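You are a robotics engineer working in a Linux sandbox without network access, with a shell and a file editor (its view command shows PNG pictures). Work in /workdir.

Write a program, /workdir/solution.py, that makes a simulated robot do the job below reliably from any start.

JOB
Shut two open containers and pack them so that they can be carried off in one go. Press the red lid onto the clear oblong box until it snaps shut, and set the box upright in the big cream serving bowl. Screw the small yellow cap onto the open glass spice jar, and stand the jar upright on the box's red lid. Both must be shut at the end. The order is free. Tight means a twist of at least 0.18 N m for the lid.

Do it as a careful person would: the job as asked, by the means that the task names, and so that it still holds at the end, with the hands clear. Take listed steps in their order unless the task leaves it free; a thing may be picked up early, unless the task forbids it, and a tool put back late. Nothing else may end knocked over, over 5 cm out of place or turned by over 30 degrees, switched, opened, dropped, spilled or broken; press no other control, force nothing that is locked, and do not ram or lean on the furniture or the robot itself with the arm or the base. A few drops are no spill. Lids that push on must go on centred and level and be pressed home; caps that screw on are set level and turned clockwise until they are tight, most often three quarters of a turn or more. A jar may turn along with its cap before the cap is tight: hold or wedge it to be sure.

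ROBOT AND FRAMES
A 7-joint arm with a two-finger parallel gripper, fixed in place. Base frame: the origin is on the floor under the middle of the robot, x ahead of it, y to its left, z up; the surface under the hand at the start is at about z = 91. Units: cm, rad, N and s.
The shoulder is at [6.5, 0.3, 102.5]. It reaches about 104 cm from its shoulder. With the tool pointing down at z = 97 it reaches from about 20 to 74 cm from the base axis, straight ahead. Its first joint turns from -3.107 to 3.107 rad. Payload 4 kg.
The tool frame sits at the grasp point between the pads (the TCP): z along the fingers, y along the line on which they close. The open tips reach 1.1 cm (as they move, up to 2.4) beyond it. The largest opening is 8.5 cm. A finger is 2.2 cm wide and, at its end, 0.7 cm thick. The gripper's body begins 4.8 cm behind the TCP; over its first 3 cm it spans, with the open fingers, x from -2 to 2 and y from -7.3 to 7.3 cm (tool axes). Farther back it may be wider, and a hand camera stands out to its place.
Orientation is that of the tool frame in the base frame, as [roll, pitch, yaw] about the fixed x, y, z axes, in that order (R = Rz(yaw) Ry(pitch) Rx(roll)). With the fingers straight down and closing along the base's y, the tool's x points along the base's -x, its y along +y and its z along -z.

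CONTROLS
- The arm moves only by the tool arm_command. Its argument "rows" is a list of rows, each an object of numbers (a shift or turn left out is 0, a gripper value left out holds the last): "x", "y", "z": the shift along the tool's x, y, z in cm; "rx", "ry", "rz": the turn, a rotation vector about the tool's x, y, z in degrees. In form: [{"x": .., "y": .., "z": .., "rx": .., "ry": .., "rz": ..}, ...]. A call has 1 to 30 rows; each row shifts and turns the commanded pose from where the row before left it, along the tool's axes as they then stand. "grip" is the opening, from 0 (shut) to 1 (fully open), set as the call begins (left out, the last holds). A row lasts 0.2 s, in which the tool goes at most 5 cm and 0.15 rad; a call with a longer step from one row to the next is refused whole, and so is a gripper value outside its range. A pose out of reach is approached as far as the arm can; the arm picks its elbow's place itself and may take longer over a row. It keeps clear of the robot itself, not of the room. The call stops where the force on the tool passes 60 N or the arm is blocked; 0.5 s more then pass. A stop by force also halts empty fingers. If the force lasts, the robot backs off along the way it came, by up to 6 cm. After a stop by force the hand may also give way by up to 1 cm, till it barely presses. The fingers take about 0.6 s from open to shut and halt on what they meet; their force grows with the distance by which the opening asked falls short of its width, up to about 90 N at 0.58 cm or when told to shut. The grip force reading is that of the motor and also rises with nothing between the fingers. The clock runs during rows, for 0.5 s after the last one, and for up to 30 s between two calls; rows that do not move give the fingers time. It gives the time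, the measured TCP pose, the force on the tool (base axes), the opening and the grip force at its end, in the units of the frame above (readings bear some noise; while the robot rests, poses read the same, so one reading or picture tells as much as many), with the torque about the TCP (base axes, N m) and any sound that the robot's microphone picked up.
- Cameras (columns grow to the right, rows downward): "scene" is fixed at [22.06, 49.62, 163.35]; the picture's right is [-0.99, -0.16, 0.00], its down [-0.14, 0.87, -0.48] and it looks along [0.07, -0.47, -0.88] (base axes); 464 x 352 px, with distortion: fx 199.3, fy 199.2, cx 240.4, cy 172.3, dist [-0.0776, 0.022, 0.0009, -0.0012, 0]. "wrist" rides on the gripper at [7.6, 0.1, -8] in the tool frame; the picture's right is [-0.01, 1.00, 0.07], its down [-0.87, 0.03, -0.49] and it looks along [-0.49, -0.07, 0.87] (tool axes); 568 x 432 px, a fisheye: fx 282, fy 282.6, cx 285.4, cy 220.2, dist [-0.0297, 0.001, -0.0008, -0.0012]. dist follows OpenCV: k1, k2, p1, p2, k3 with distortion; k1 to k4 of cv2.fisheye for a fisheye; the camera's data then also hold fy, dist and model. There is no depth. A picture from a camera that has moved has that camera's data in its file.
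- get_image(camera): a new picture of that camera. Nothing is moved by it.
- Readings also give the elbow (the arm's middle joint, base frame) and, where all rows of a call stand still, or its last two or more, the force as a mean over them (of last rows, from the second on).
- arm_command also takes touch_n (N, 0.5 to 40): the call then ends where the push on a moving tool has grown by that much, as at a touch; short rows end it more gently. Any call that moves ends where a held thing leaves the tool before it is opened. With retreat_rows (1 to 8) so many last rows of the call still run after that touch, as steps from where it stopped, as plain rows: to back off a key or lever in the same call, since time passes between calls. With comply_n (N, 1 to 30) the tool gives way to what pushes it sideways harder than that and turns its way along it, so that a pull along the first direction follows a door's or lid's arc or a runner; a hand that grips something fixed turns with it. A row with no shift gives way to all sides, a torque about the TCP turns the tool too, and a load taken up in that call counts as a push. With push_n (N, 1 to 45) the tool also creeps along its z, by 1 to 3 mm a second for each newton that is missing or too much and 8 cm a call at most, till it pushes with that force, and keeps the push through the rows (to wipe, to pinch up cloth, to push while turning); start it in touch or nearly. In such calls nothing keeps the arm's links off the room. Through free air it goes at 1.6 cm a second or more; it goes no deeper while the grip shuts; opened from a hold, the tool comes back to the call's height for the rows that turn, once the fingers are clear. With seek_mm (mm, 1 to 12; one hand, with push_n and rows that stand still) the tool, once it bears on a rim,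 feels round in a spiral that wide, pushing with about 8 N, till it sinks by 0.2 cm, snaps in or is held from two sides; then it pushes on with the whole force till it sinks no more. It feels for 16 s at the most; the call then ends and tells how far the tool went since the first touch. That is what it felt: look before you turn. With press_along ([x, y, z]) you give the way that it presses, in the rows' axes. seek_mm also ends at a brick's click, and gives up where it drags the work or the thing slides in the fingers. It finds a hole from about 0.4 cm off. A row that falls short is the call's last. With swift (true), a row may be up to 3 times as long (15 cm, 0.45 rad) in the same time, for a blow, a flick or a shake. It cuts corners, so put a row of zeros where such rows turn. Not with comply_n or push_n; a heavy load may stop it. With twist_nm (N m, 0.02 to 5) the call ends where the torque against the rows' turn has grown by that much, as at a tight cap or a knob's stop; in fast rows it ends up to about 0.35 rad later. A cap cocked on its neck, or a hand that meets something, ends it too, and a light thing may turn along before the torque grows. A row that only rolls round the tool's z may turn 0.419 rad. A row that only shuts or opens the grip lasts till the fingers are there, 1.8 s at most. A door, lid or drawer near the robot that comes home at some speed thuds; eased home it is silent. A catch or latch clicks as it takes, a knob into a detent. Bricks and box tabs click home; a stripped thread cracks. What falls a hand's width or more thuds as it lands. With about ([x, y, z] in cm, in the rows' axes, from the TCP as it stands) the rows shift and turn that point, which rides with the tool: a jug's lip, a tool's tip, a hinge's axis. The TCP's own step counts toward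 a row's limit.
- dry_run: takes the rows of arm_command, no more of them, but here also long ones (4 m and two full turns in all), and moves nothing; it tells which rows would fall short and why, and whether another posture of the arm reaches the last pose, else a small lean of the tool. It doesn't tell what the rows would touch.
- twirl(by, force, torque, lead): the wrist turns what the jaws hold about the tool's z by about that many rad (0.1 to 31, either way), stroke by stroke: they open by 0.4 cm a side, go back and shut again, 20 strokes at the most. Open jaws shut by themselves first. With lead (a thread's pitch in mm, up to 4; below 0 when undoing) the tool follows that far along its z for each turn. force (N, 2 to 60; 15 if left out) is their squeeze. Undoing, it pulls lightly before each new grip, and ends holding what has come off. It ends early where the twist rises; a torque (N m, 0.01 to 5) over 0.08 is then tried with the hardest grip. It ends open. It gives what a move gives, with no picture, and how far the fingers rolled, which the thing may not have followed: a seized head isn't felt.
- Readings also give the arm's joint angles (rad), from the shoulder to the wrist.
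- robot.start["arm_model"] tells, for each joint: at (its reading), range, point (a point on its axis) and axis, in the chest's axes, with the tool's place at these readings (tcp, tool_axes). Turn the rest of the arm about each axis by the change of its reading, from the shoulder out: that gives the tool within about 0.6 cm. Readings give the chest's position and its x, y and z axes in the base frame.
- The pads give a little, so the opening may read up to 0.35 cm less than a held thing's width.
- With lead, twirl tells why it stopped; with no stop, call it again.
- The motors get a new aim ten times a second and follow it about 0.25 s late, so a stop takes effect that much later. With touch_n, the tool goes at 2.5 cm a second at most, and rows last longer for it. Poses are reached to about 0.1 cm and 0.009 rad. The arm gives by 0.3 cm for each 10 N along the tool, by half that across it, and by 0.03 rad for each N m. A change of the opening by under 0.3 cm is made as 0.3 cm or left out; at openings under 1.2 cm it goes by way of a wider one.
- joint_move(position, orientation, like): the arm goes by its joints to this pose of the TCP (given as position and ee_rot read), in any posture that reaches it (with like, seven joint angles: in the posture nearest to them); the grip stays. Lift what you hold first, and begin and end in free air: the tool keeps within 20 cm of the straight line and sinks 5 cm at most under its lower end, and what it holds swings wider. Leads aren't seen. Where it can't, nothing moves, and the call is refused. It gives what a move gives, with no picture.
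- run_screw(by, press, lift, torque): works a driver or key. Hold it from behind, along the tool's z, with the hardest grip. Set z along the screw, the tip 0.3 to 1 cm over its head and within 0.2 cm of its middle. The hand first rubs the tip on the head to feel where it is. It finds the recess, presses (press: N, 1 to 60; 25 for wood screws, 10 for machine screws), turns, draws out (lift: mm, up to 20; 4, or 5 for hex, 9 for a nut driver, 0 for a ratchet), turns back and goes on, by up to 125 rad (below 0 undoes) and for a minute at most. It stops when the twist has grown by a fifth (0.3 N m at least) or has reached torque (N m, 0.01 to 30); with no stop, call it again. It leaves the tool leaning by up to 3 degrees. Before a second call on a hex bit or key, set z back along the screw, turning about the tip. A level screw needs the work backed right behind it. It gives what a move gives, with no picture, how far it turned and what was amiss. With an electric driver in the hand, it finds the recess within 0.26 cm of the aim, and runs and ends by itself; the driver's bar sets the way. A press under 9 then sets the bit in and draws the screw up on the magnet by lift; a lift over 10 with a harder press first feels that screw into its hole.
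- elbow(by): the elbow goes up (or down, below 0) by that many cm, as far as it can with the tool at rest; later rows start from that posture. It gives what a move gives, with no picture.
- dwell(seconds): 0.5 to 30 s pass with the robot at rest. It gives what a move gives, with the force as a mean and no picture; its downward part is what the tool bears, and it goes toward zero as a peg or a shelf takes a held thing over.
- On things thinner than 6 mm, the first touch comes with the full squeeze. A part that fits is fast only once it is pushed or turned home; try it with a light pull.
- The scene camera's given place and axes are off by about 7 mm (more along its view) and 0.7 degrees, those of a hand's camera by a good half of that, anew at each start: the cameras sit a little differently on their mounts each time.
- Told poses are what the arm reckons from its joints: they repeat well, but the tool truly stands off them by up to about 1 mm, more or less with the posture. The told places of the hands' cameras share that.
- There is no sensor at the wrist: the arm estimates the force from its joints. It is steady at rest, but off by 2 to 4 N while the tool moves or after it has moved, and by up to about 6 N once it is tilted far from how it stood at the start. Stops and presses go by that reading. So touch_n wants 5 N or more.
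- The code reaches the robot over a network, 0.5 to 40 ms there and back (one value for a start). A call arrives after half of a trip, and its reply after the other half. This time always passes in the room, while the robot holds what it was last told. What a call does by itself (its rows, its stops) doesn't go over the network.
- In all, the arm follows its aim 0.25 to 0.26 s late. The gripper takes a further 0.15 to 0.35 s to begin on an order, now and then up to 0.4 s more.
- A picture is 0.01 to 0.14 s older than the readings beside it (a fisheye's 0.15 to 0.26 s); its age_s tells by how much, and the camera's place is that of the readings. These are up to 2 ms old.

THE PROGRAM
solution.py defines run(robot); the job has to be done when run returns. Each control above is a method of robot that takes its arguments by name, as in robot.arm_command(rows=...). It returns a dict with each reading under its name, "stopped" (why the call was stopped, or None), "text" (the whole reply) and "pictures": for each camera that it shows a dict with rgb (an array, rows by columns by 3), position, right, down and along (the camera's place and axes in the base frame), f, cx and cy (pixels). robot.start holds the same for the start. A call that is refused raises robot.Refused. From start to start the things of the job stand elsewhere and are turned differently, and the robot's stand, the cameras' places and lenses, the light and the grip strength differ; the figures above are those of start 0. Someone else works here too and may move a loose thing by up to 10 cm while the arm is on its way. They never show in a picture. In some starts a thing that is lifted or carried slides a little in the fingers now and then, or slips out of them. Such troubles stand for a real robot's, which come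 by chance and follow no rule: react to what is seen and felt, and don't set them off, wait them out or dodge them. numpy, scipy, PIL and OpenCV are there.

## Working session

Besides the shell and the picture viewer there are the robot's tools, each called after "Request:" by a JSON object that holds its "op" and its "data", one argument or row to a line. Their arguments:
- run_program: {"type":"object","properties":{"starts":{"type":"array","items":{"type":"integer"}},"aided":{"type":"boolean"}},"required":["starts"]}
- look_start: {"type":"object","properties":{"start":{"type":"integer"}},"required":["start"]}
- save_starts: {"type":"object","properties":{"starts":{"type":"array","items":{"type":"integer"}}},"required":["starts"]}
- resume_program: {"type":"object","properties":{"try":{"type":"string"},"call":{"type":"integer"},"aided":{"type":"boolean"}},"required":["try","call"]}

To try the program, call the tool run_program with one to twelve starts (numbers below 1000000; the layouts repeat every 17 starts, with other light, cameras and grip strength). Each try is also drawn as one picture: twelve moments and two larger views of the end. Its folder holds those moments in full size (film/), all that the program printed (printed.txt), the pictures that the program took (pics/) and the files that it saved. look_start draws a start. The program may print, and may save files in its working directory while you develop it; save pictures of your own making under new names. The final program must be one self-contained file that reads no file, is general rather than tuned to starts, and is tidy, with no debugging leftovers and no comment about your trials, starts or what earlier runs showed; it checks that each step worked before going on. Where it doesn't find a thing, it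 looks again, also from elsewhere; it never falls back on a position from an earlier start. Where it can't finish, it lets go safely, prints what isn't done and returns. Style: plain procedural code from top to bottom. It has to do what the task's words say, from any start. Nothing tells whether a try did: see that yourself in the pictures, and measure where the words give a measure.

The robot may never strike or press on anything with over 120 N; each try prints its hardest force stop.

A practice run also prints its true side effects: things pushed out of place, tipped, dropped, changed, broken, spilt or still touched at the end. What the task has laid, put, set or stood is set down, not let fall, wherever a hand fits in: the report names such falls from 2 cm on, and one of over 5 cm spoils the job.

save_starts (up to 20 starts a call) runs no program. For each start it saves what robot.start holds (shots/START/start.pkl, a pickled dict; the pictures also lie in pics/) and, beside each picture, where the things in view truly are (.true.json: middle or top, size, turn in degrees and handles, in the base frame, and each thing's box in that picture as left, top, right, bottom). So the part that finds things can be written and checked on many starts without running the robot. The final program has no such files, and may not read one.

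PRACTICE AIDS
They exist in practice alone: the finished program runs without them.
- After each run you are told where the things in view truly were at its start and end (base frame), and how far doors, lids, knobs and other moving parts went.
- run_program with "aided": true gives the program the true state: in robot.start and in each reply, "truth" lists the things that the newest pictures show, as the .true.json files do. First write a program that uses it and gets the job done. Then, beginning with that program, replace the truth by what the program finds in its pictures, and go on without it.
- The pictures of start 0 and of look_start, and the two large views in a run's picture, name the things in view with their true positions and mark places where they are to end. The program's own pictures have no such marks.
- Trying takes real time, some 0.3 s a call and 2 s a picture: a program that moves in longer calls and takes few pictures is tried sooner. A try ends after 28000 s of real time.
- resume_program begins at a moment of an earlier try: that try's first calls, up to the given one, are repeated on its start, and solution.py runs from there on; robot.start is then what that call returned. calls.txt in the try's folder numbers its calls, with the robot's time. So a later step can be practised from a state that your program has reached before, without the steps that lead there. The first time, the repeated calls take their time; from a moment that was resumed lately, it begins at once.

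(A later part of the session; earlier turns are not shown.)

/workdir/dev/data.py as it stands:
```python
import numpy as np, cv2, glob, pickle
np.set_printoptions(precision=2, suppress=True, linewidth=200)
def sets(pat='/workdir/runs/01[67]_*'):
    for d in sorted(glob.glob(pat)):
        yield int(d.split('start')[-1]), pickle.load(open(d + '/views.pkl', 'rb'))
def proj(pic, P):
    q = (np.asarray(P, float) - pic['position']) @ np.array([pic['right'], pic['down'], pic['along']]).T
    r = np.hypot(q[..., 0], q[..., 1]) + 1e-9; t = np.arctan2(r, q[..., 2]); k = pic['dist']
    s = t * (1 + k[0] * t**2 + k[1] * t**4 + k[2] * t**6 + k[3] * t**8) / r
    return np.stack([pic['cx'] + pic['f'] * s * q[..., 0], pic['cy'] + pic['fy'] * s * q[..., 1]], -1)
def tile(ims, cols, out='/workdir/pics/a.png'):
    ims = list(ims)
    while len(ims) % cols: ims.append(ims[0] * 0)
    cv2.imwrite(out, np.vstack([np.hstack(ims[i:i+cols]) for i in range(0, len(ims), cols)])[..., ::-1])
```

View /workdir/pics/a.png

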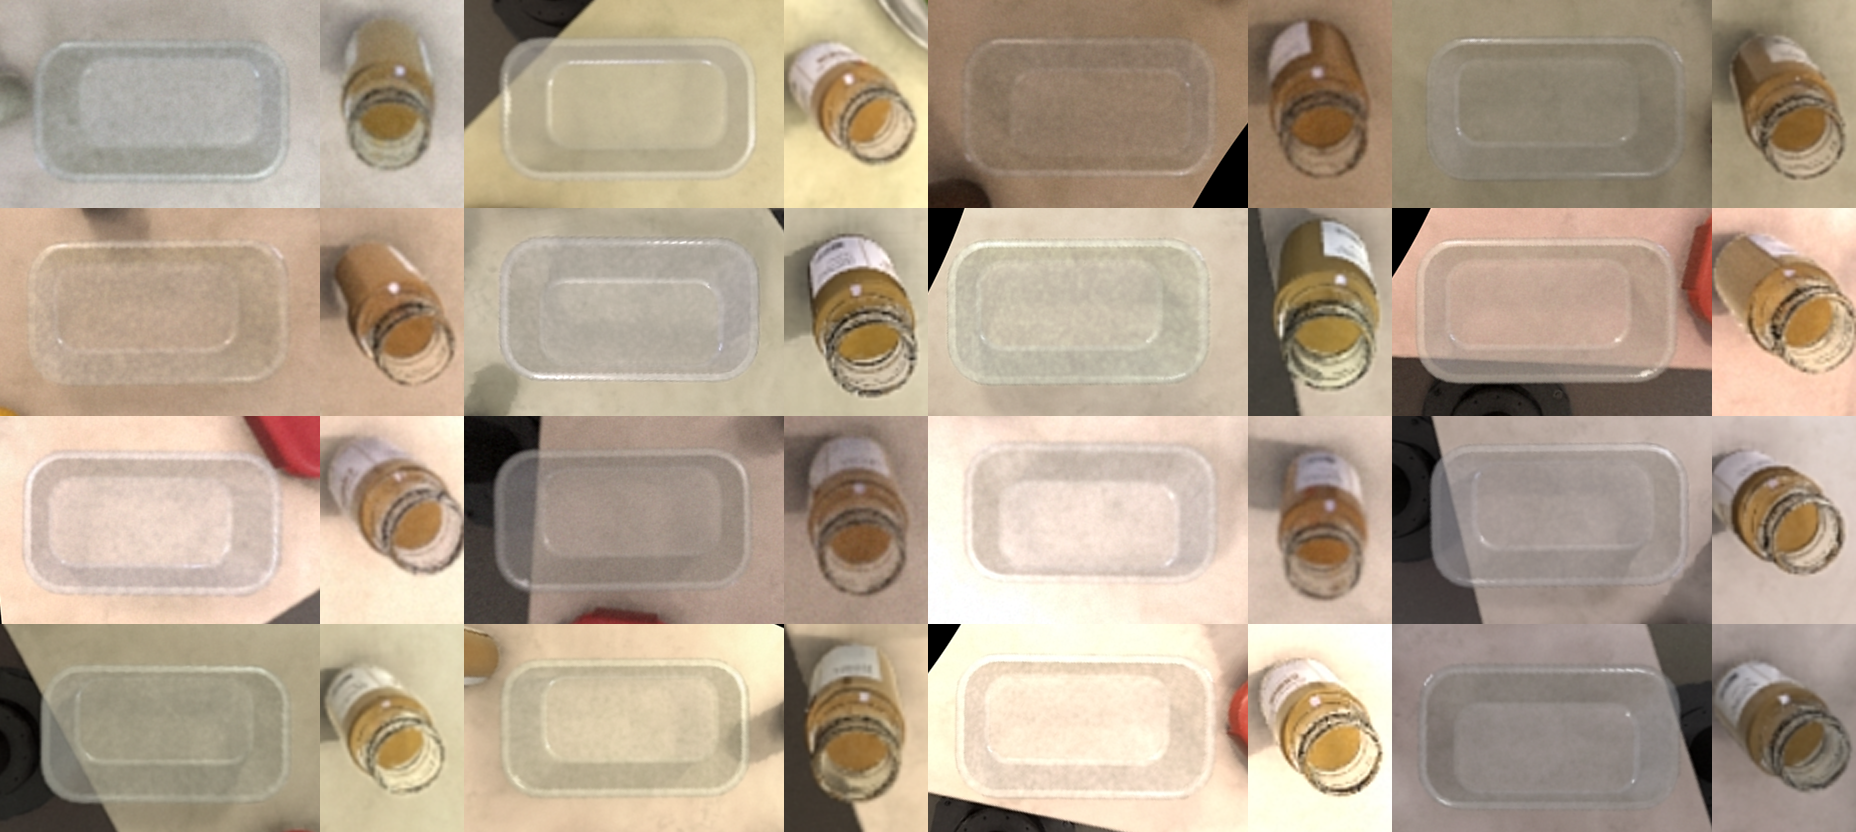

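```bash
cd /workdir; mkdir -p src
cat > src/1_head.py <<'EOF'
"""Shut the food box and the spice jar, then stack bowl, box and jar.

Lengths are in cm, angles in degrees unless a name says otherwise.
A thing's pose is [x, y, z of its top, yaw, roll, pitch, extra half length, extra half width].
"""
import cv2
import numpy as np
from scipy.optimize import least_squares
from scipy.spatial.transform import Rotation

UP = np.array([0.0, 0.0, 1.0])

# Outlines as half length, half width and corner radius; heights of the tops over the counter.
SHAPE = {"lid": (8.5, 4.9, 2.6), "box": (7.9, 4.3, 2.2), "cap": (1.95, 1.95, 1.95),
         "jar": (1.6, 1.6, 1.6), "bowl": (12.4, 12.4, 12.4)}
HEIGHT = {"lid": 2.68, "box": 6.05, "cap": 1.8, "jar": 10.0, "bowl": 9.9}
SKIRT, TAB = 1.68, 1.0      # depth of the lid's skirt, and of its two end tabs below that
SPICE_LEVEL = 6.5           # where the spice shows above the jar's label

arm = {}      # the newest readings
world = {}    # the counter's height, the camera's mount, the things' poses and the clutter


class Trouble(Exception):
    """A step did not work."""


# ---------------------------------------------------------------- geometry

def turned(axis, angle):
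    return Rotation.from_rotvec(np.asarray(axis, float) * np.radians(angle)).as_matrix()


def heading(angle):
    return np.array([np.cos(np.radians(angle)), np.sin(np.radians(angle)), 0.0])


def wrap(angle, period=360.0):
    return (angle + period / 2) % period - period / 2


def axes_of(pose):
    return Rotation.from_euler("xyz", [pose[4], pose[5], pose[3]], degrees=True).as_matrix()


def tip_reach(width):
    """How far the finger tips stand beyond the TCP at this opening."""
    return np.sqrt(5.75 ** 2 - (width / 2 - 0.55) ** 2) - 3.36


def ring(kind, count=72):
    """Evenly spaced points and outward normals of a thing's outline, in its own axes."""
    a, b, r = SHAPE[kind]
    angle = np.radians(np.arange(0.25, 361, 0.5))
    normal = np.c_[np.cos(angle), np.sin(angle)]
    dense = np.sign(normal) * [a - r, b - r] + r * normal
    run = np.r_[0, np.cumsum(np.linalg.norm(np.diff(dense, axis=0), axis=1))]
    at = np.linspace(0, run[720], count, endpoint=False)
    x, y, nx, ny = (np.interp(at, run, column) for column in np.c_[dense, normal].T)
    return np.c_[x, y, 0 * x], np.c_[nx, ny, 0 * x]

EOF
cat > src/2_vision.py <<'EOF'

# ---------------------------------------------------------------- pictures

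def camera_of(view, mount=None):
    """The hand camera's place and axes, corrected for how it truly sits on its bracket."""
    mount = world["mount"] if mount is None else mount
    eye = view["eye"] + view["tool"] @ mount[:3]
    return eye, turned(mount[3:], 1.0) @ view["axes"]


def project(view, points, mount=None):
    eye, axes = camera_of(view, mount)
    q = (points - eye) @ axes.T
    radius = np.hypot(q[..., 0], q[..., 1]) + 1e-9
    angle = np.arctan2(radius, q[..., 2])
    bent = angle * np.polyval(np.r_[view["dist"][3::-1], 1.0], np.minimum(angle, 1.4) ** 2)
    return view["middle"] + view["focal"] * q[..., :2] * (bent / radius)[..., None]


def sample(image, pixels):
    return cv2.remap(image, pixels.astype(np.float32), None, cv2.INTER_LINEAR)


def grown(mask, radius):
    disc = cv2.getStructuringElement(cv2.MORPH_ELLIPSE, (2 * radius + 1, 2 * radius + 1))
    return cv2.dilate(mask.astype(np.uint8), disc) > 0


def open_sight(view, tcp, width):
    """1 where the picture shows the room; 0 on the hand and outside the lens circle."""
    rows, columns = view["grey"].shape
    hidden = np.ones((rows, columns), np.uint8)
    cv2.circle(hidden, tuple(int(c) for c in view["middle"]), int(0.49 * columns), 0, -1)
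    hidden[[0, -1]] = hidden[:, [0, -1]] = 1
    half, tip = width / 2, tip_reach(width)
    finger = [(1.1, half, tip), (1.1, half + 0.8, tip), (1.1, half + 1.7, tip - 1.5),
              (1.1, half, tip - 4), (1.1, half + 1.9, tip - 4)]
    links = [(1.9, half + 0.2, tip - 3.8), (1.9, half + 3.4, tip - 3.8), (1.9, 0.9, -7), (1.9, 7.4, -7)]
    for part in (finger, links):
        for side in (1, -1):
            corners = np.array([(face * x, side * y, z) for x, y, z in part for face in (1, -1)])
            between = (corners[:, None] + corners[None]).reshape(-1, 3) / 2
            pixels = project(view, tcp + between @ view["tool"].T)
            cv2.fillConvexPoly(hidden, cv2.convexHull(pixels.astype(np.int32)), 1)
    return (~grown(hidden, 7)).astype(np.float32)


def make_view(picture, tcp, tool, width):
    rgb = cv2.GaussianBlur(picture["rgb"].astype(np.float32), (0, 0), 0.8) + 8
    red, green, blue = cv2.split(np.log(rgb))
    view = {"eye": np.array(picture["position"], float), "tool": tool,
            "axes": np.array([picture["right"], picture["down"], picture["along"]], float),
            "focal": np.array([picture["f"], picture.get("fy", picture["f"])]),
            "middle": np.array([picture["cx"], picture["cy"]]), "dist": np.array(picture["dist"], float),
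            "colour": np.log(rgb), "grey": (red + green + blue) / 3,
            "red": red - green - 0.5 * np.maximum(green - blue, 0), "yellow": green - blue}
    view["open"] = open_sight(view, tcp, width)
    return view


# ---------------------------------------------------------------- finding things

def evidence(kind, view, pixels, cell):
    """What speaks for a thing on a level grid, and how much each cell of this view counts."""
    weight = sample(view["open"], pixels)
    if kind == "lid":
        return np.clip((sample(view["red"], pixels) - 0.25) / 0.2, 0, 1)[..., None], weight
    if kind in ("cap", "jar"):
        lit = (view["open"] > 0) & (view["grey"] > np.percentile(view["grey"], 55))
        yellow = sample(view["yellow"], pixels) - np.median(view["yellow"][lit])
        if kind == "cap":
            return np.clip((yellow - 0.45) / 0.25, 0, 1)[..., None], weight
        warm = view["colour"][..., 0] - view["colour"][..., 1]
        warm = sample(warm, pixels) - np.median(warm[lit])
        return (np.clip((yellow - 0.08) / 0.15, 0, 1) * (warm > 0) * (warm < yellow + 0.05))[..., None], weight
    weight *= sample((~grown(view["red"] > 0.4, 6)).astype(np.float32), pixels)
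    grey = cv2.GaussianBlur(sample(view["grey"], pixels), (0, 0), 0.16 / cell if kind == "box" else 0.7)
    if kind == "box":
        lines = -np.dstack([cv2.Sobel(grey, -1, i, j) for i, j in ((2, 0), (1, 1), (0, 2))])
        return lines / (np.linalg.norm(lines, axis=2, keepdims=True) + 0.04), weight
    gx, gy = cv2.Sobel(grey, -1, 1, 0), cv2.Sobel(grey, -1, 0, 1)
    edges = np.dstack([gx * gx - gy * gy, 2 * gx * gy, gy * gy - gx * gx])
    return edges / (gx * gx + gy * gy + 0.01)[..., None], weight


def stencil(kind, yaw, cell):
    """The pattern that a thing leaves in its evidence; a perfect match scores 1."""
    a, b, r = SHAPE["cap" if kind == "jar" else kind]
    reach = int((np.hypot(a - r, b - r) + r + 2.6) / cell)
    x, y = np.meshgrid(*[np.arange(-reach, reach + 1) * cell] * 2)
    c, s, _ = heading(yaw)
    u, v = np.abs(c * x + s * y) - (a - r), np.abs(c * y - s * x) - (b - r)
    outside = np.hypot(np.maximum(u, 0), np.maximum(v, 0)) + np.minimum(np.maximum(u, v), 0) - r
    if kind in ("box", "bowl"):
        ny, nx = np.gradient(outside, cell)
        band = np.exp(-0.5 * (outside / (0.6 * cell)) ** 2)
        return np.dstack([nx * nx, 2 * nx * ny, ny * ny]) * (band / band.sum())[..., None]
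    inner, outer = outside < 0, (outside > 1.2) & (outside < 2.4)
    return (inner / inner.sum() - outer / outer.sum())[..., None]


def search(kind, views, low, high, top, skip=()):
    """The best match for a thing between two corners: its rough pose and its score."""
    cell = {"box": 0.2, "lid": 0.4, "bowl": 0.4}.get(kind, 0.25)
    level = top - {"lid": 0.7, "cap": 0.6, "jar": HEIGHT["jar"] - SPICE_LEVEL}.get(kind, 0)
    border = len(stencil(kind, 0, cell)) // 2
    xs, ys = (np.arange(low[i] - border * cell, high[i] + border * cell, cell) for i in (0, 1))
    grid = np.dstack(np.meshgrid(xs, ys, [level]))
    total, count = 0, 0
    for view in views:
        found, weight = evidence(kind, view, project(view, grid), cell)
        ray = view["eye"] - grid
        weight = weight * (ray[..., 2] / np.linalg.norm(ray, axis=2)) ** 2
        total, count = total + found * weight[..., None], count + weight[..., None]
    mean = (total / np.maximum(count, 0.3)).astype(np.float32)
    middles = grid[border:-border, border:-border]
    allowed = np.ones(middles.shape[:2], bool)
    for place, radius in skip:
        allowed &= np.linalg.norm(middles[..., :2] - place[:2], axis=2) > radius
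    best, pose = -np.inf, None
    for yaw in np.arange(0, 180, {"box": 3, "lid": 5}.get(kind, 180)):
        score = cv2.matchTemplate(mean, stencil(kind, yaw, cell).astype(np.float32), cv2.TM_CCORR)
        score[~allowed] = -1
        at = np.unravel_index(np.argmax(score), score.shape)
        if score[at] > best:
            best, pose = float(score[at]), np.r_[middles[at][:2], top, yaw, 0, 0, 0, 0]
    return pose, best


def silhouette(kind, pose, eye):
    """The points of a thing that form its outline from this eye, in its own axes, and their normals."""
    points, normals = ring(kind, 32 if kind in ("cap", "jar") else 96)
    levels = {"lid": [(0.4, 0), (0.12, 0.12), (0, 0.4), (0, SKIRT)],
              "cap": [(0.1, 0), (0, 0.1), (0, HEIGHT["cap"])]}.get(kind, [(0, 0)])
    rings = [points - inset * normals - depth * UP for inset, depth in levels]
    if kind == "lid":
        tab = (np.abs(points[:, 1:2]) < 2.7)
        rings.append(np.where(tab, points + 0.05 * normals - (SKIRT + TAB) * UP, rings[-1]))
    rings = np.array(rings)
    ray = rings - (eye - pose[:3]) @ axes_of(pose)
    outermost = np.argmax((ray * normals).sum(2) / np.maximum(-ray[..., 2], 0.1), axis=0)
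    return rings[outermost, np.arange(len(points))], normals


def placed(pose, points, normals):
    return pose[:3] + (points + normals * [pose[6], pose[7], 0]) @ axes_of(pose).T


def trace(kind, pose, view, span):
    """Look across the expected outline, up to span to each side, for the true one in a picture."""
    points, normals = silhouette(kind, pose, camera_of(view)[0])
    expected = project(view, placed(pose, points, normals))
    outward = (project(view, placed(pose, points + 0.1 * normals, normals)) - expected) / 0.1
    along = project(view, placed(pose, points + 0.1 * np.cross(UP, normals), normals)) - expected
    across = along[:, ::-1] * [1, -1] / np.linalg.norm(along, axis=1, keepdims=True)
    offsets = np.arange(-span - 0.6, span + 0.61, 0.04)
    lines = expected[:, None] + offsets[None, :, None] * outward[:, None]
    image = view[{"lid": "red", "cap": "yellow", "bowl": "colour"}.get(kind, "grey")]
    spread = (-3, -2, -1, 0, 1, 2, 3) if kind in ("box", "bowl") else (-1, 0, 1)
    profile = np.mean([sample(image, lines + k * along[:, None]) for k in spread], axis=0)
    profile = cv2.GaussianBlur(profile, (21, 1), 2.2 if kind == "box" else 1.2)
    slope = np.gradient(profile, 0.04, axis=1)
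    if kind == "bowl":
        strength, least = np.linalg.norm(slope, axis=2), 0.2
    elif kind in ("box", "jar"):
        strength, least = np.gradient(slope, 0.04, axis=1) * (-1 if kind == "box" else 1), 0.4
    else:
        strength, least = -slope, 0.6
    near = np.exp(-0.5 * (offsets / span) ** 2) * (np.abs(offsets) <= span)
    peak = np.clip(np.argmax(strength * near, axis=1), 1, len(offsets) - 2)
    before, at, after = (strength[np.arange(len(peak)), peak + k] for k in (-1, 0, 1))
    shift = offsets[peak] + 0.02 * (after - before) / np.maximum(2 * at - before - after, 1e-6)
    seen = expected + shift[:, None] * outward
    visible = sample(view["open"], expected[None])[0] > 0.99
    good = visible & (at > least) & (at >= before) & (at >= after)
    good[good] &= sample(view["open"], np.clip(seen, -9, 9999)[None])[0][good] > 0.99
    return {"view": view, "points": points[good], "normals": normals[good], "seen": seen[good],
            "across": across[good], "visible": int(visible.sum())}


def misfit(traced, pose, mount=None):
    pixels = project(traced["view"], placed(pose, traced["points"], traced["normals"]), mount)
    return ((pixels - traced["seen"]) * traced["across"]).sum(1)


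def facing(views, pose):
    """The views that look steeply enough on this place."""
    return [v for v in views if np.linalg.norm((v["eye"] - pose[:3])[:2]) < 0.85 * (v["eye"][2] - pose[2])]


def fit(poses, slack, views, spans=(0.9, 0.5, 0.3), mount_slack=(0,) * 6):
    """Fit the things' outlines, and the camera's mount if it has slack, to the pictures.

    slack tells for each figure of each pose how far it may be off; 0 keeps it fixed.
    Returns the poses, the mount and for each thing the share of its outline that matches.
    """
    kinds = list(poses)
    first = np.concatenate([world["mount"]] + [poses[kind] for kind in kinds])
    scale = np.concatenate([mount_slack] + [slack[kind] for kind in kinds]).astype(float)
    free = scale > 0

    def unpack(steps):
        full = first.copy()
        full[free] += steps * scale[free]
        return dict(zip(kinds, full[6:].reshape(-1, 8))), full[:6]

    def residuals(steps):
        now, mount = unpack(steps)
        errors = np.concatenate([[]] + [misfit(t, now[kind], mount) for kind, t in traces])
        return np.r_[np.sign(errors) * np.sqrt(np.log1p((errors / soft) ** 2)), steps]

    steps = np.zeros(free.sum())
    for span in spans:
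        now, mount = unpack(steps)
        kept, world["mount"], soft = world["mount"], mount, max(0.8, 3 * span)
        traces = [(kind, trace(kind, now[kind], view, span)) for kind in kinds
                  for view in (facing(views, now[kind]) or views)]
        world["mount"] = kept
        steps = least_squares(residuals, steps, diff_step=None, max_nfev=15).x
    now, mount = unpack(steps)
    share = {}
    for kind in kinds:
        own = [t for k, t in traces if k == kind]
        matched = sum((np.abs(misfit(t, now[kind], mount)) < 1.6).sum() for t in own)
        share[kind] = matched / max(sum(t["visible"] for t in own), 12)
    return now, mount, share
EOF
cat > dev/t1.py <<'EOF'
import sys,time; sys.path.insert(0,'/workdir/dev')
from data import *
exec(open('/workdir/src/1_head.py').read()+open('/workdir/src/2_vision.py').read())
NM={'lid':'lid','cap':'cap','bowl':'serving bowl','box':'food box','jar':'cumin jar'}
out={}
for s,L in sets():
    t0=time.time()
    T=L[-1]['truth']; tz=T['food box']['foot_top_z'][0]
    world['mount']=np.zeros(6)
    V=[make_view(l['pic'],l['p'],l['R'],l['w']) for l in L[:8]]
    P={};sc={}
    for k in ('lid','cap','bowl'): P[k],sc[k]=search(k,V,(35,-60),(85,55),91+HEIGHT[k])
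    sl={'lid':[2,2,2,10,0,0,.2,.2],'cap':[2,2,2,0,0,0,.1,.1],'bowl':[2,2,2,0,0,0,.4,.4]}
    P,world['mount'],sh=fit(P,sl,V,(1.5,0.9,0.5,0.3),[.4,.4,.4,.5,.5,.5])
    z=P['lid'][2]-HEIGHT['lid']
    V=[make_view(l['pic'],l['p'],l['R'],l['w']) for l in L[:8]]
    for k in ('box','jar'): P[k],sc[k]=search(k,V,(35,-60),(85,55),z+HEIGHT[k],[(P['cap'],4),(P['bowl'],13),(P['lid'],5)])
    j0=P['jar'][:2]-T['cumin jar']['centre'][:2]
    Q,_,sh2=fit({k:P[k] for k in ('box','jar')},{'box':[1,1,.5,5,0,0,.2,.2],'jar':[1,1,.3,0,0,0,0,0]},V,(.5,.3,.3)); P.update(Q); sh.update(sh2)
    print(s,'%.0fs'%(time.time()-t0),*['%s %.2f %.2f %s'%(k,sc[k],sh[k],np.r_[P[k][:2]-T[NM[k]]['centre'][:2],P[k][2]-(tz if k=='lid' else z)-HEIGHT[k]]) for k in P],j0,'%.1f'%wrap(P['box'][3]-T['food box']['yaw'],180))
    out[s]=(P,world['mount'],z)
pickle.dump(out,open('/tmp/cal.pkl','wb'))
for k in P: print(k,np.mean([o[0][k][6:] for o in out.values()],0),np.std([o[0][k][6:] for o in out.values()],0))
print(np.std([o[1] for o in out.values()],0))
EOF
python3 dev/t1.py
```

```text
102 2s lid 0.89 0.60 [-0.09  0.23 -0.56] cap 0.85 0.27 [-0.09  0.17  0.33] bowl 0.78 0.62 [-0.02  0.12  0.46] box 0.44 0.17 [  9.51 -45.82  -0.03] jar 0.88 0.62 [ 0.06  0.02 -0.1 ] [0.1 0. ] 54.5
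103 2s lid 0.94 0.58 [ 0.02  0.05 -0.27] cap 0.87 0.28 [-0.07 -0.02 -0.29] bowl 0.82 0.74 [-0.17 -0.15 -0.07] box 0.56 0.71 [ 0.03  0.1  -0.47] jar 0.73 0.00 [-0.65  0.05  0.  ] [-0.65  0.05] -0.5
104 2s lid 0.94 0.43 [ 0.07  0.12 -0.5 ] cap 0.92 0.41 [ 0.02  0.01 -0.31] bowl 0.84 0.64 [-0.05  0.    0.03] box 0.37 0.29 [29.55 31.01  0.09] jar 0.75 0.77 [ 0.08 -0.01 -0.66] [-0.1 -0.2] -88.9
105 2s lid 0.99 0.47 [-0.    0.11 -0.07] cap 0.84 0.35 [-0.1   0.09 -0.4 ] bowl 0.76 0.70 [-0.15  0.12  0.09] box 0.34 0.33 [35.33 29.56  0.26] jar 0.70 0.73 [ 0.01 -0.01 -0.42] [-0.2   0.05] -78.9
106 2s lid 0.99 0.51 [-0.15 -0.03  0.26] cap 0.90 0.28 [-0.11  0.05 -0.13] bowl 0.88 0.72 [-0.26  0.02  0.12] box 0.33 0.42 [-23.6    4.96   0.09] jar 0.73 0.84 [-0.04  0.02 -0.7 ] [-0.2 -0.1] 1.2
107 2s lid 0.98 0.60 [-0.11  0.11 -0.18] cap 0.93 0.39 [-0.11 -0.07 -0.41] bowl 0.75 0.76 [-0.15 -0.08 -0.06] box 0.34 0.35 [25.49 32.98  0.09] jar 0.81 0.70 [-0.13  0.17 -0.19] [-0.1  0.3] 54.7
108 2s lid 0.87 0.58 [-0.02 -0.    0.43] cap 0.79 0.35 [-0.07 -0.   -0.33] bowl 0.72 0.70 [-0.21  0.09 -0.14] box 0.34 0.29 [ 12.73 -53.76   0.06] jar 0.86 0.63 [-0.11 -0.19 -0.33] [ 0.2 -0.2] 80.4
109 2s lid 0.96 0.63 [-0.03  0.07  0.48] cap 0.89 0.50 [-0.1  -0.01 -0.14] bowl 0.76 0.69 [-0.33  0.06  0.03] box 0.54 0.64 [-0.11 -0.06 -0.5 ] jar 0.77 0.73 [-0.03  0.12 -0.79] [-0.3  0.2] -0.7
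110 2s lid 0.96 0.57 [ 0.02  0.21 -0.03] cap 0.86 0.51 [ 0.1   0.01 -0.32] bowl 0.78 0.68 [-0.04  0.05 -0.29] box 0.31 0.20 [25.9  27.13  0.2 ] jar 0.65 0.61 [ 0.04  0.2  -0.44] [-0.15  0.1 ] -33.2
111 2s lid 0.97 0.54 [-0.05  0.02 -0.11] cap 0.85 0.38 [-0.03 -0.07 -0.11] bowl 0.77 0.62 [-0.15 -0.17 -0.  ] box 0.52 0.61 [-0.12  0.09 -0.34] jar 0.69 0.69 [ 0.03  0.   -0.38] [-0.05 -0.25] -0.2
112 2s lid 0.92 0.52 [ 0.04  0.09 -0.12] cap 0.84 0.20 [ 0.03  0.07 -0.12] bowl 0.60 0.62 [ 0.11  0.02 -0.41] box 0.34 0.19 [17.21 42.02  0.54] jar 0.82 0.72 [ 0.06  0.   -0.44] [ 0.3 -0.1] -85.3
113 2s lid 0.92 0.44 [-0.15  0.06  0.02] cap 0.71 0.33 [-0.16  0.09 -0.25] bowl 0.71 0.66 [-0.14 -0.02 -0.04] box 0.34 0.72 [-0.14  0.01 -0.27] jar 0.89 0.63 [ 0.03  0.11 -0.63] [-0.25  0.  ] -0.3
114 2s lid 0.89 0.44 [ 0.19  0.17 -0.74] cap 0.74 0.26 [0.28 0.06 0.06] bowl 0.70 0.74 [ 0.13 -0.05  0.  ] box 0.43 0.77 [ 0.09  0.05 -0.48] jar 0.71 0.74 [ 0.19  0.05 -0.46] [0.05 0.3 ] -0.3
115 2s lid 0.85 0.57 [ 0.02  0.01 -0.17] cap 0.51 0.27 [ 0.08  0.1  -0.31] bowl 0.52 0.57 [-0.02  0.01 -0.39] box 0.33 0.27 [ 14.51 -54.47  -0.12] jar 0.76 0.55 [ 0.04 -0.13 -0.13] [ 0.05 -0.2 ] -76.1
116 2s lid 0.93 0.61 [ 0.13 -0.04 -0.01] cap 0.85 0.49 [-0.01  0.03 -0.27] bowl 0.63 0.66 [-0.19 -0.01 -0.04] box 0.32 0.59 [-0.01 -0.05 -0.6 ] jar 0.85 0.76 [-0.12  0.16 -0.26] [-0.2  0.3] 0.3
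117 2s lid 0.97 0.51 [-0.11 -0.15  0.37] cap 0.86 0.40 [-0.13 -0.09 -0.37] bowl 0.84 0.72 [-0.23 -0.03 -0.13] box 0.37 0.63 [-12.16  -6.89  -0.13] jar 0.78 0.70 [-0.03 -0.11 -0.9 ] [-0.6  -0.05] 72.1
118 2s lid 0.96 0.62 [ 0.05  0.15 -0.01] cap 0.91 0.46 [ 0.    0.08 -0.45] bowl 0.82 0.74 [-0.12  0.04 -0.43] box 0.37 0.34 [ 7.53 39.01  0.19] jar 0.81 0.72 [ 0.01  0.4  -0.29] [-0.2  0.2] -52.0
lid [-0.13 -0.06] [0.06 0.04]
cap [-0.09 -0.13] [0.02 0.04]
bowl [-0.03  0.  ] [0.07 0.07]
box [-0.   -0.03] [0.07 0.09]
jar [0. 0.] [0. 0.]
[0.26 0.19 0.21 0.26 0.22 0.33]
```

```bash
cd /workdir; cat > /tmp/a.py <<'EOF'
import sys,time; sys.path.insert(0,'/workdir/dev')
from data import *
exec(open('/workdir/src/1_head.py').read()+open('/workdir/src/2_vision.py').read())
C=pickle.load(open('/tmp/cal.pkl','rb'))
ims=[]
for s,L in sets('/workdir/runs/016_start10[45]'):
    P,world['mount'],z=C[s]
    T=L[-1]['truth']
    V=[make_view(l['pic'],l['p'],l['R'],l['w']) for l in L]
    v=V[8]; t=trace('lid',P['lid'],v,.3)
    c=project(v,P['lid'][:3]).astype(int)-[100,90]
    for img in (L[8]['pic']['rgb'],np.dstack([np.clip(v['red']*200+60,0,255).astype(np.uint8)]*3)):
        im=cv2.resize(img[c[1]:c[1]+180,c[0]:c[0]+200],None,fx=2.5,fy=2.5,interpolation=cv2.INTER_NEAREST)
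        for u in t['seen']: cv2.circle(im,tuple(((u-c+.5)*2.5).astype(int)),1,(0,255,0),-1)
        for u in project(v,placed(P['lid'],t['points'],t['normals'])): cv2.circle(im,tuple(((u-c+.5)*2.5).astype(int)),1,(0,0,255),-1)
        ims.append(im)
    print(t['visible'],len(t['seen']),misfit(t,P['lid']).std())
    grid=np.dstack(np.meshgrid(np.arange(30,80,.2),np.arange(-15,30,.2),[z+6.05]))
    tot=cnt=0
    for v in V[:8]:
        f,w=evidence('box',v,project(v,grid),.2); ray=v['eye']-grid; w=w*(ray[...,2]/np.linalg.norm(ray,axis=2))**2
        tot=tot+f*w[...,None];cnt=cnt+w[...,None]
    ims.append(cv2.resize(np.clip(128+200*tot/np.maximum(cnt,.3),0,255).astype(np.uint8),None,fx=2,fy=2))
tile(ims,3)
EOF
python3 /tmp/a.py
```

```text
96 34 0.8588264358527714
96 61 0.50825565275699
```

View /workdir/pics/a.png

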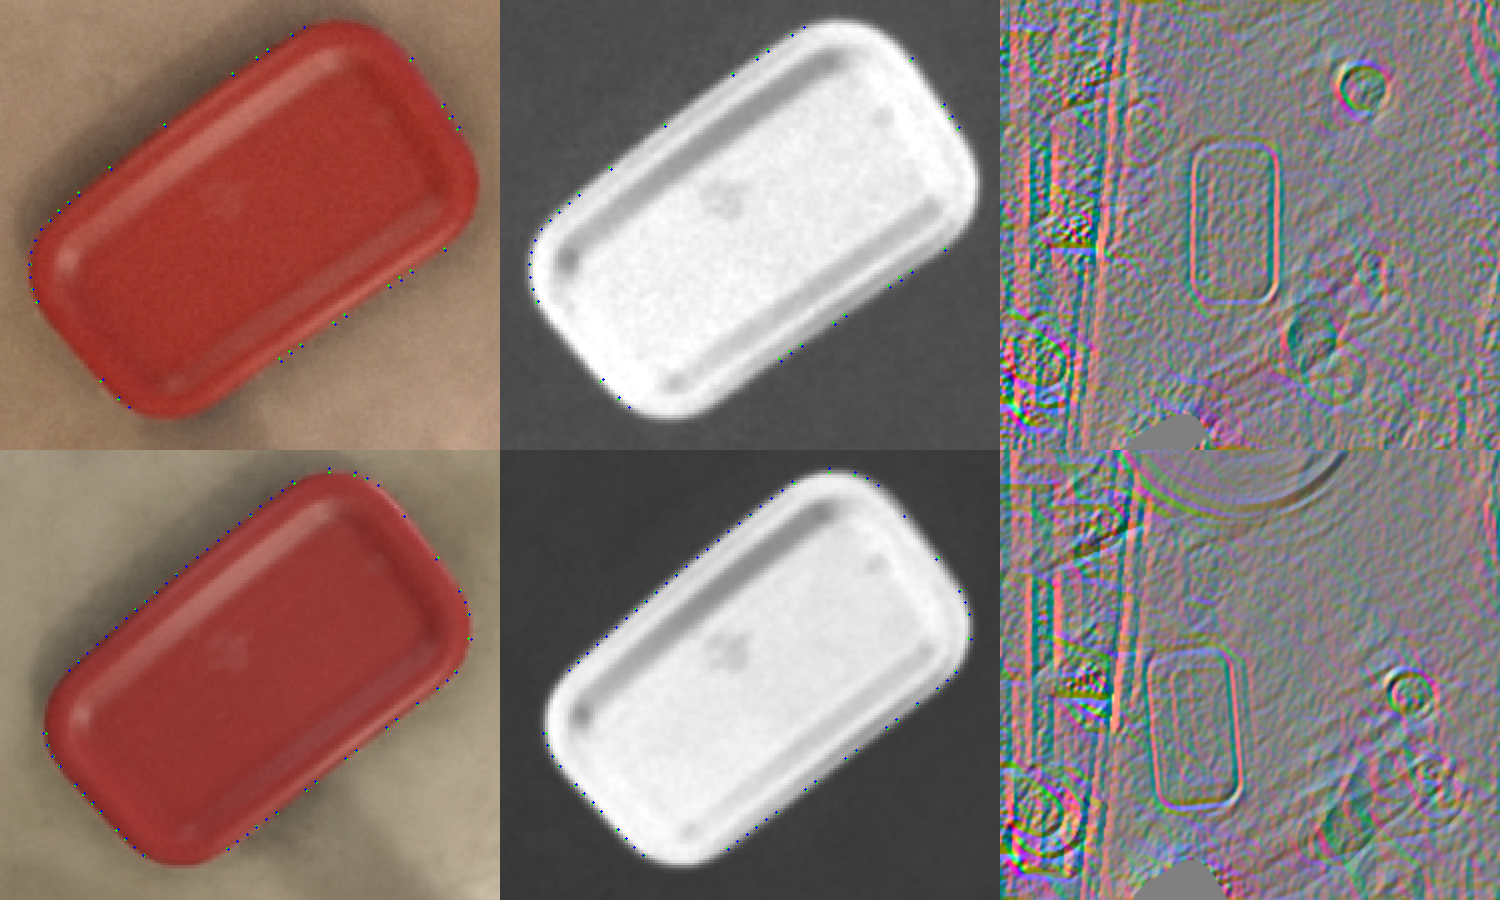

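```bash
cd /workdir; python3 - <<'EOF'
p='src/2_vision.py'; s=open(p).read()
def rep(a,b):
    global s
    assert a in s, a
    s=s.replace(a,b)
rep('''            "colour": np.log(rgb), "grey": (red + green + blue) / 3,
            "red": red - green - 0.5 * np.maximum(green - blue, 0), "yellow": green - blue}
    view["open"] = open_sight(view, tcp, width)
''','''            "colour": np.log(rgb), "grey": (red + green + blue) / 3,
            "red": red - green - 0.5 * np.maximum(green - blue, 0)}
    view["open"] = open_sight(view, tcp, width)
    plain = (view["open"] > 0) & (view["red"] < 0.3)
    lit = plain & (view["grey"] >= np.percentile(view["grey"][plain], 55))
    view["counter"] = counter = np.median(view["colour"][lit], axis=0)
    view["warm"] = red - green - np.median((red - green)[lit])
    view["yellow"] = green - blue - np.median((green - blue)[lit])
    r, g, b = cv2.split(np.exp(view["colour"] - counter))
    view["lid"], view["cap"] = r - g, g - b
''')
rep('''        lit = (view["open"] > 0) & (view["grey"] > np.percentile(view["grey"], 55))
        yellow = sample(view["yellow"], pixels) - np.median(view["yellow"][lit])
''','''        yellow, warm = sample(view["yellow"], pixels), sample(view["warm"], pixels)
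''')
rep('''        warm = view["colour"][..., 0] - view["colour"][..., 1]
        warm = sample(warm, pixels) - np.median(warm[lit])
''','')
rep('''{"lid": "red", "cap": "yellow", "bowl": "colour"}''','''{"lid": "lid", "cap": "cap", "bowl": "colour"}''')
rep('''        strength, least = -slope, 0.6
''','''        strength, least = -slope, 0.2
''')
rep('''    peak = np.clip(np.argmax(strength * near, axis=1), 1, len(offsets) - 2)
''','''    crest = (strength >= np.roll(strength, 1, axis=1)) & (strength >= np.roll(strength, -1, axis=1))
    peak = np.clip(np.argmax(strength * crest * near, axis=1), 1, len(offsets) - 2)
''')
rep("good = visible & (at > least) & (at >= before) & (at >= after)","good = visible & (at > least) & (near[peak] > 0)")
rep("2.2 if kind == \"box\" else 1.2)","2.2)")
rep('''level = top - {"lid": 0.7,''','''level = top - {"box": FLANGE, "lid": 0.7,''')
rep('''              "cap": [(0.1, 0), (0, 0.1), (0, HEIGHT["cap"])]}''','''              "cap": [(0.1, 0), (0, 0.1), (0, HEIGHT["cap"])], "box": [(0, FLANGE)], "jar": [(0, 0.4)]}''')
rep('''    middles = grid[border''','''    if kind == "box":
        mean /= np.sqrt(cv2.GaussianBlur((mean ** 2).sum(2), (0, 0), 1.5 / cell))[..., None] * 2 + 0.2
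    middles = grid[border''')
open(p,'w').write(s)
p='src/1_head.py'; s=open(p).read()
rep("SPICE_LEVEL =","FLANGE = 0.45               # how far the box's bright flange lies under its top\nSPICE_LEVEL =")
open(p,'w').write(s)
EOF
cat > dev/t1.py <<'EOF'
import sys,time; sys.path.insert(0,'/workdir/dev')
from data import *
exec(open('/workdir/src/1_head.py').read()+open('/workdir/src/2_vision.py').read())
NM={'lid':'lid','cap':'cap','bowl':'serving bowl','box':'food box','jar':'cumin jar'}
out={};E={k:[] for k in NM};E2={k:[] for k in NM};RS={k:[] for k in NM}
for s,L in sets():
    T=L[-1]['truth']; tz=T['food box']['foot_top_z'][0]
    world['mount']=np.zeros(6)
    V=[make_view(l['pic'],l['p'],l['R'],l['w']) for l in L[:8]]
    P={};sc={}
    for k in ('lid','cap','bowl'): P[k],sc[k]=search(k,V,(35,-60),(85,55),91+HEIGHT[k])
    sl={'lid':[2,2,2,10,0,0,.2,.2],'cap':[2,2,2,0,0,0,.1,.1],'bowl':[2,2,2,0,0,0,.4,.4],'box':[1,1,.5,5,0,0,.2,.2],'jar':[1,1,.3,0,0,0,0,0]}
    P,world['mount'],sh=fit(P,sl,V,(1.5,0.9,0.5,0.3),[.4,.4,.4,.5,.5,.5])
    z=P['lid'][2]-HEIGHT['lid']
    VV=[make_view(l['pic'],l['p'],l['R'],l['w']) for l in L]; V=VV[:8]
    skip=[(P['cap'],4),(P['bowl'],13),(P['lid'],5)]
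    for k in ('box','jar'): P[k],sc[k]=search(k,V,(35,-60),(85,55),z+HEIGHT[k],skip)
    sec={k:search(k,V,(35,-60),(85,55),z+HEIGHT[k],(skip if k in('box','jar') else [])+[(P[k],8)])[1] for k in P}
    Q,_,sh2=fit({k:P[k] for k in ('box','jar')},sl,V,(.5,.3,.3)); P.update(Q); sh.update(sh2)
    er=lambda k,p: np.r_[p[:2]-T[NM[k]]['centre'][:2],p[2]-(tz if k=='lid' else z)-HEIGHT[k],wrap(p[3]-T[NM[k]]['yaw'],180)*(k in('lid','box')),p[6:]]
    for k in P:
        E[k].append(np.r_[er(k,P[k]),sc[k],sec[k],sh[k]])
        W=[v for v,l in zip(VV,L) if l['tag']==NM[k]]
        p,c=search(k,W,P[k][:2]-12,P[k][:2]+12,z+HEIGHT[k],skip if k in('box','jar') else [])
        s2=list(sl[k]); s2[2]=0
        Q,_,h=fit({k:p},{k:s2},W,(.5,.3,.3)); E2[k].append(np.r_[er(k,Q[k]),c,search(k,W,P[k][:2]-12,P[k][:2]+12,z+HEIGHT[k],(skip if k in('box','jar') else [])+[(P[k],8)])[1],h[k]])
        for v in W:
            t=trace(k,Q[k],v,.4); RS[k].append(np.c_[t['points'],t['normals'],misfit(t,Q[k])*np.sign((t['across']*(t['seen']-project(v,Q[k][:3]))).sum(1))])
    out[s]=(P,world['mount'],z)
pickle.dump(out,open('/tmp/cal.pkl','wb'))
print('x y z yaw dl dw | score second share')
for k in E:
  for e in (np.array(E[k]),np.array(E2[k])): print(k,'mean',e.mean(0)[:6],'std',e.std(0)[:6],'max',np.abs(e).max(0)[:4],'|%.2f %.2f %.2f'%(e[:,6].min(),e[:,7].max(),e[:,8].min()))
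for k in ('lid','box'):
    r=np.vstack(RS[k]); u=np.abs(r[:,0])-np.abs(r[:,1]); print(k,np.array([np.median(r[np.abs(u-c)<.5,6]) for c in np.arange(-4,8.1,1)]))
EOF
python3 dev/t1.py
```

```text
x y z yaw dl dw | score second share
lid mean [ 0.05  0.07 -0.12 -0.11 -0.13 -0.06] std [0.08 0.06 0.3  0.36 0.05 0.03] max [0.2  0.19 0.65 0.7 ] |0.85 0.37 0.96
lid mean [-0.01  0.01 -0.12 -0.17 -0.09 -0.05] std [0.06 0.06 0.3  0.39 0.04 0.02] max [0.12 0.12 0.65 0.76] |0.95 0.35 0.82
cap mean [ 0.08  0.   -0.24  0.   -0.11 -0.13] std [0.1  0.08 0.16 0.   0.02 0.03] max [0.32 0.18 0.66 0.  ] |0.51 0.45 0.80
cap mean [ 0.03  0.01 -0.    0.   -0.09 -0.18] std [0.05 0.06 0.   0.   0.03 0.03] max [0.14 0.13 0.   0.  ] |0.87 0.09 0.77
bowl mean [-0.11 -0.03 -0.12  0.   -0.03 -0.01] std [0.1  0.11 0.21 0.   0.06 0.09] max [0.27 0.28 0.58 0.  ] |0.52 0.51 0.85
bowl mean [-0.17  0.01  0.    0.   -0.06 -0.12] std [0.07 0.07 0.   0.   0.07 0.1 ] max [0.26 0.14 0.   0.  ] |0.76 0.29 0.73
box mean [-3.65 -1.89 -0.08 -8.8  -0.06 -0.06] std [10.16  6.05  0.19 24.3   0.07  0.06] max [32.82 25.04  0.54 89.82] |0.29 0.37 0.36
box mean [-3.42 -1.82 -0.    1.9  -0.06 -0.09] std [ 9.17  6.53  0.   25.29  0.08  0.04] max [29.41 27.8   0.   89.59] |0.22 0.29 0.44
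jar mean [ 0.02  0.02 -0.32  0.    0.    0.  ] std [0.19 0.11 0.24 0.   0.   0.  ] max [0.65 0.3  0.78 0.  ] |0.65 0.57 0.00
jar mean [ 0.   -0.06  0.    0.    0.    0.  ] std [0.15 0.12 0.   0.   0.   0.  ] max [0.32 0.29 0.   0.  ] |0.55 0.72 0.61
lid [-0.19 -0.19 -0.18 -0.18 -0.17  0.34  0.95  1.3   1.16  0.83  0.25 -0.45 -0.49]
box [-0.02 -0.05 -0.01 -0.02 -0.07 -0.09  0.31  0.56  0.52  0.42 -0.13 -0.21 -0.21]
```

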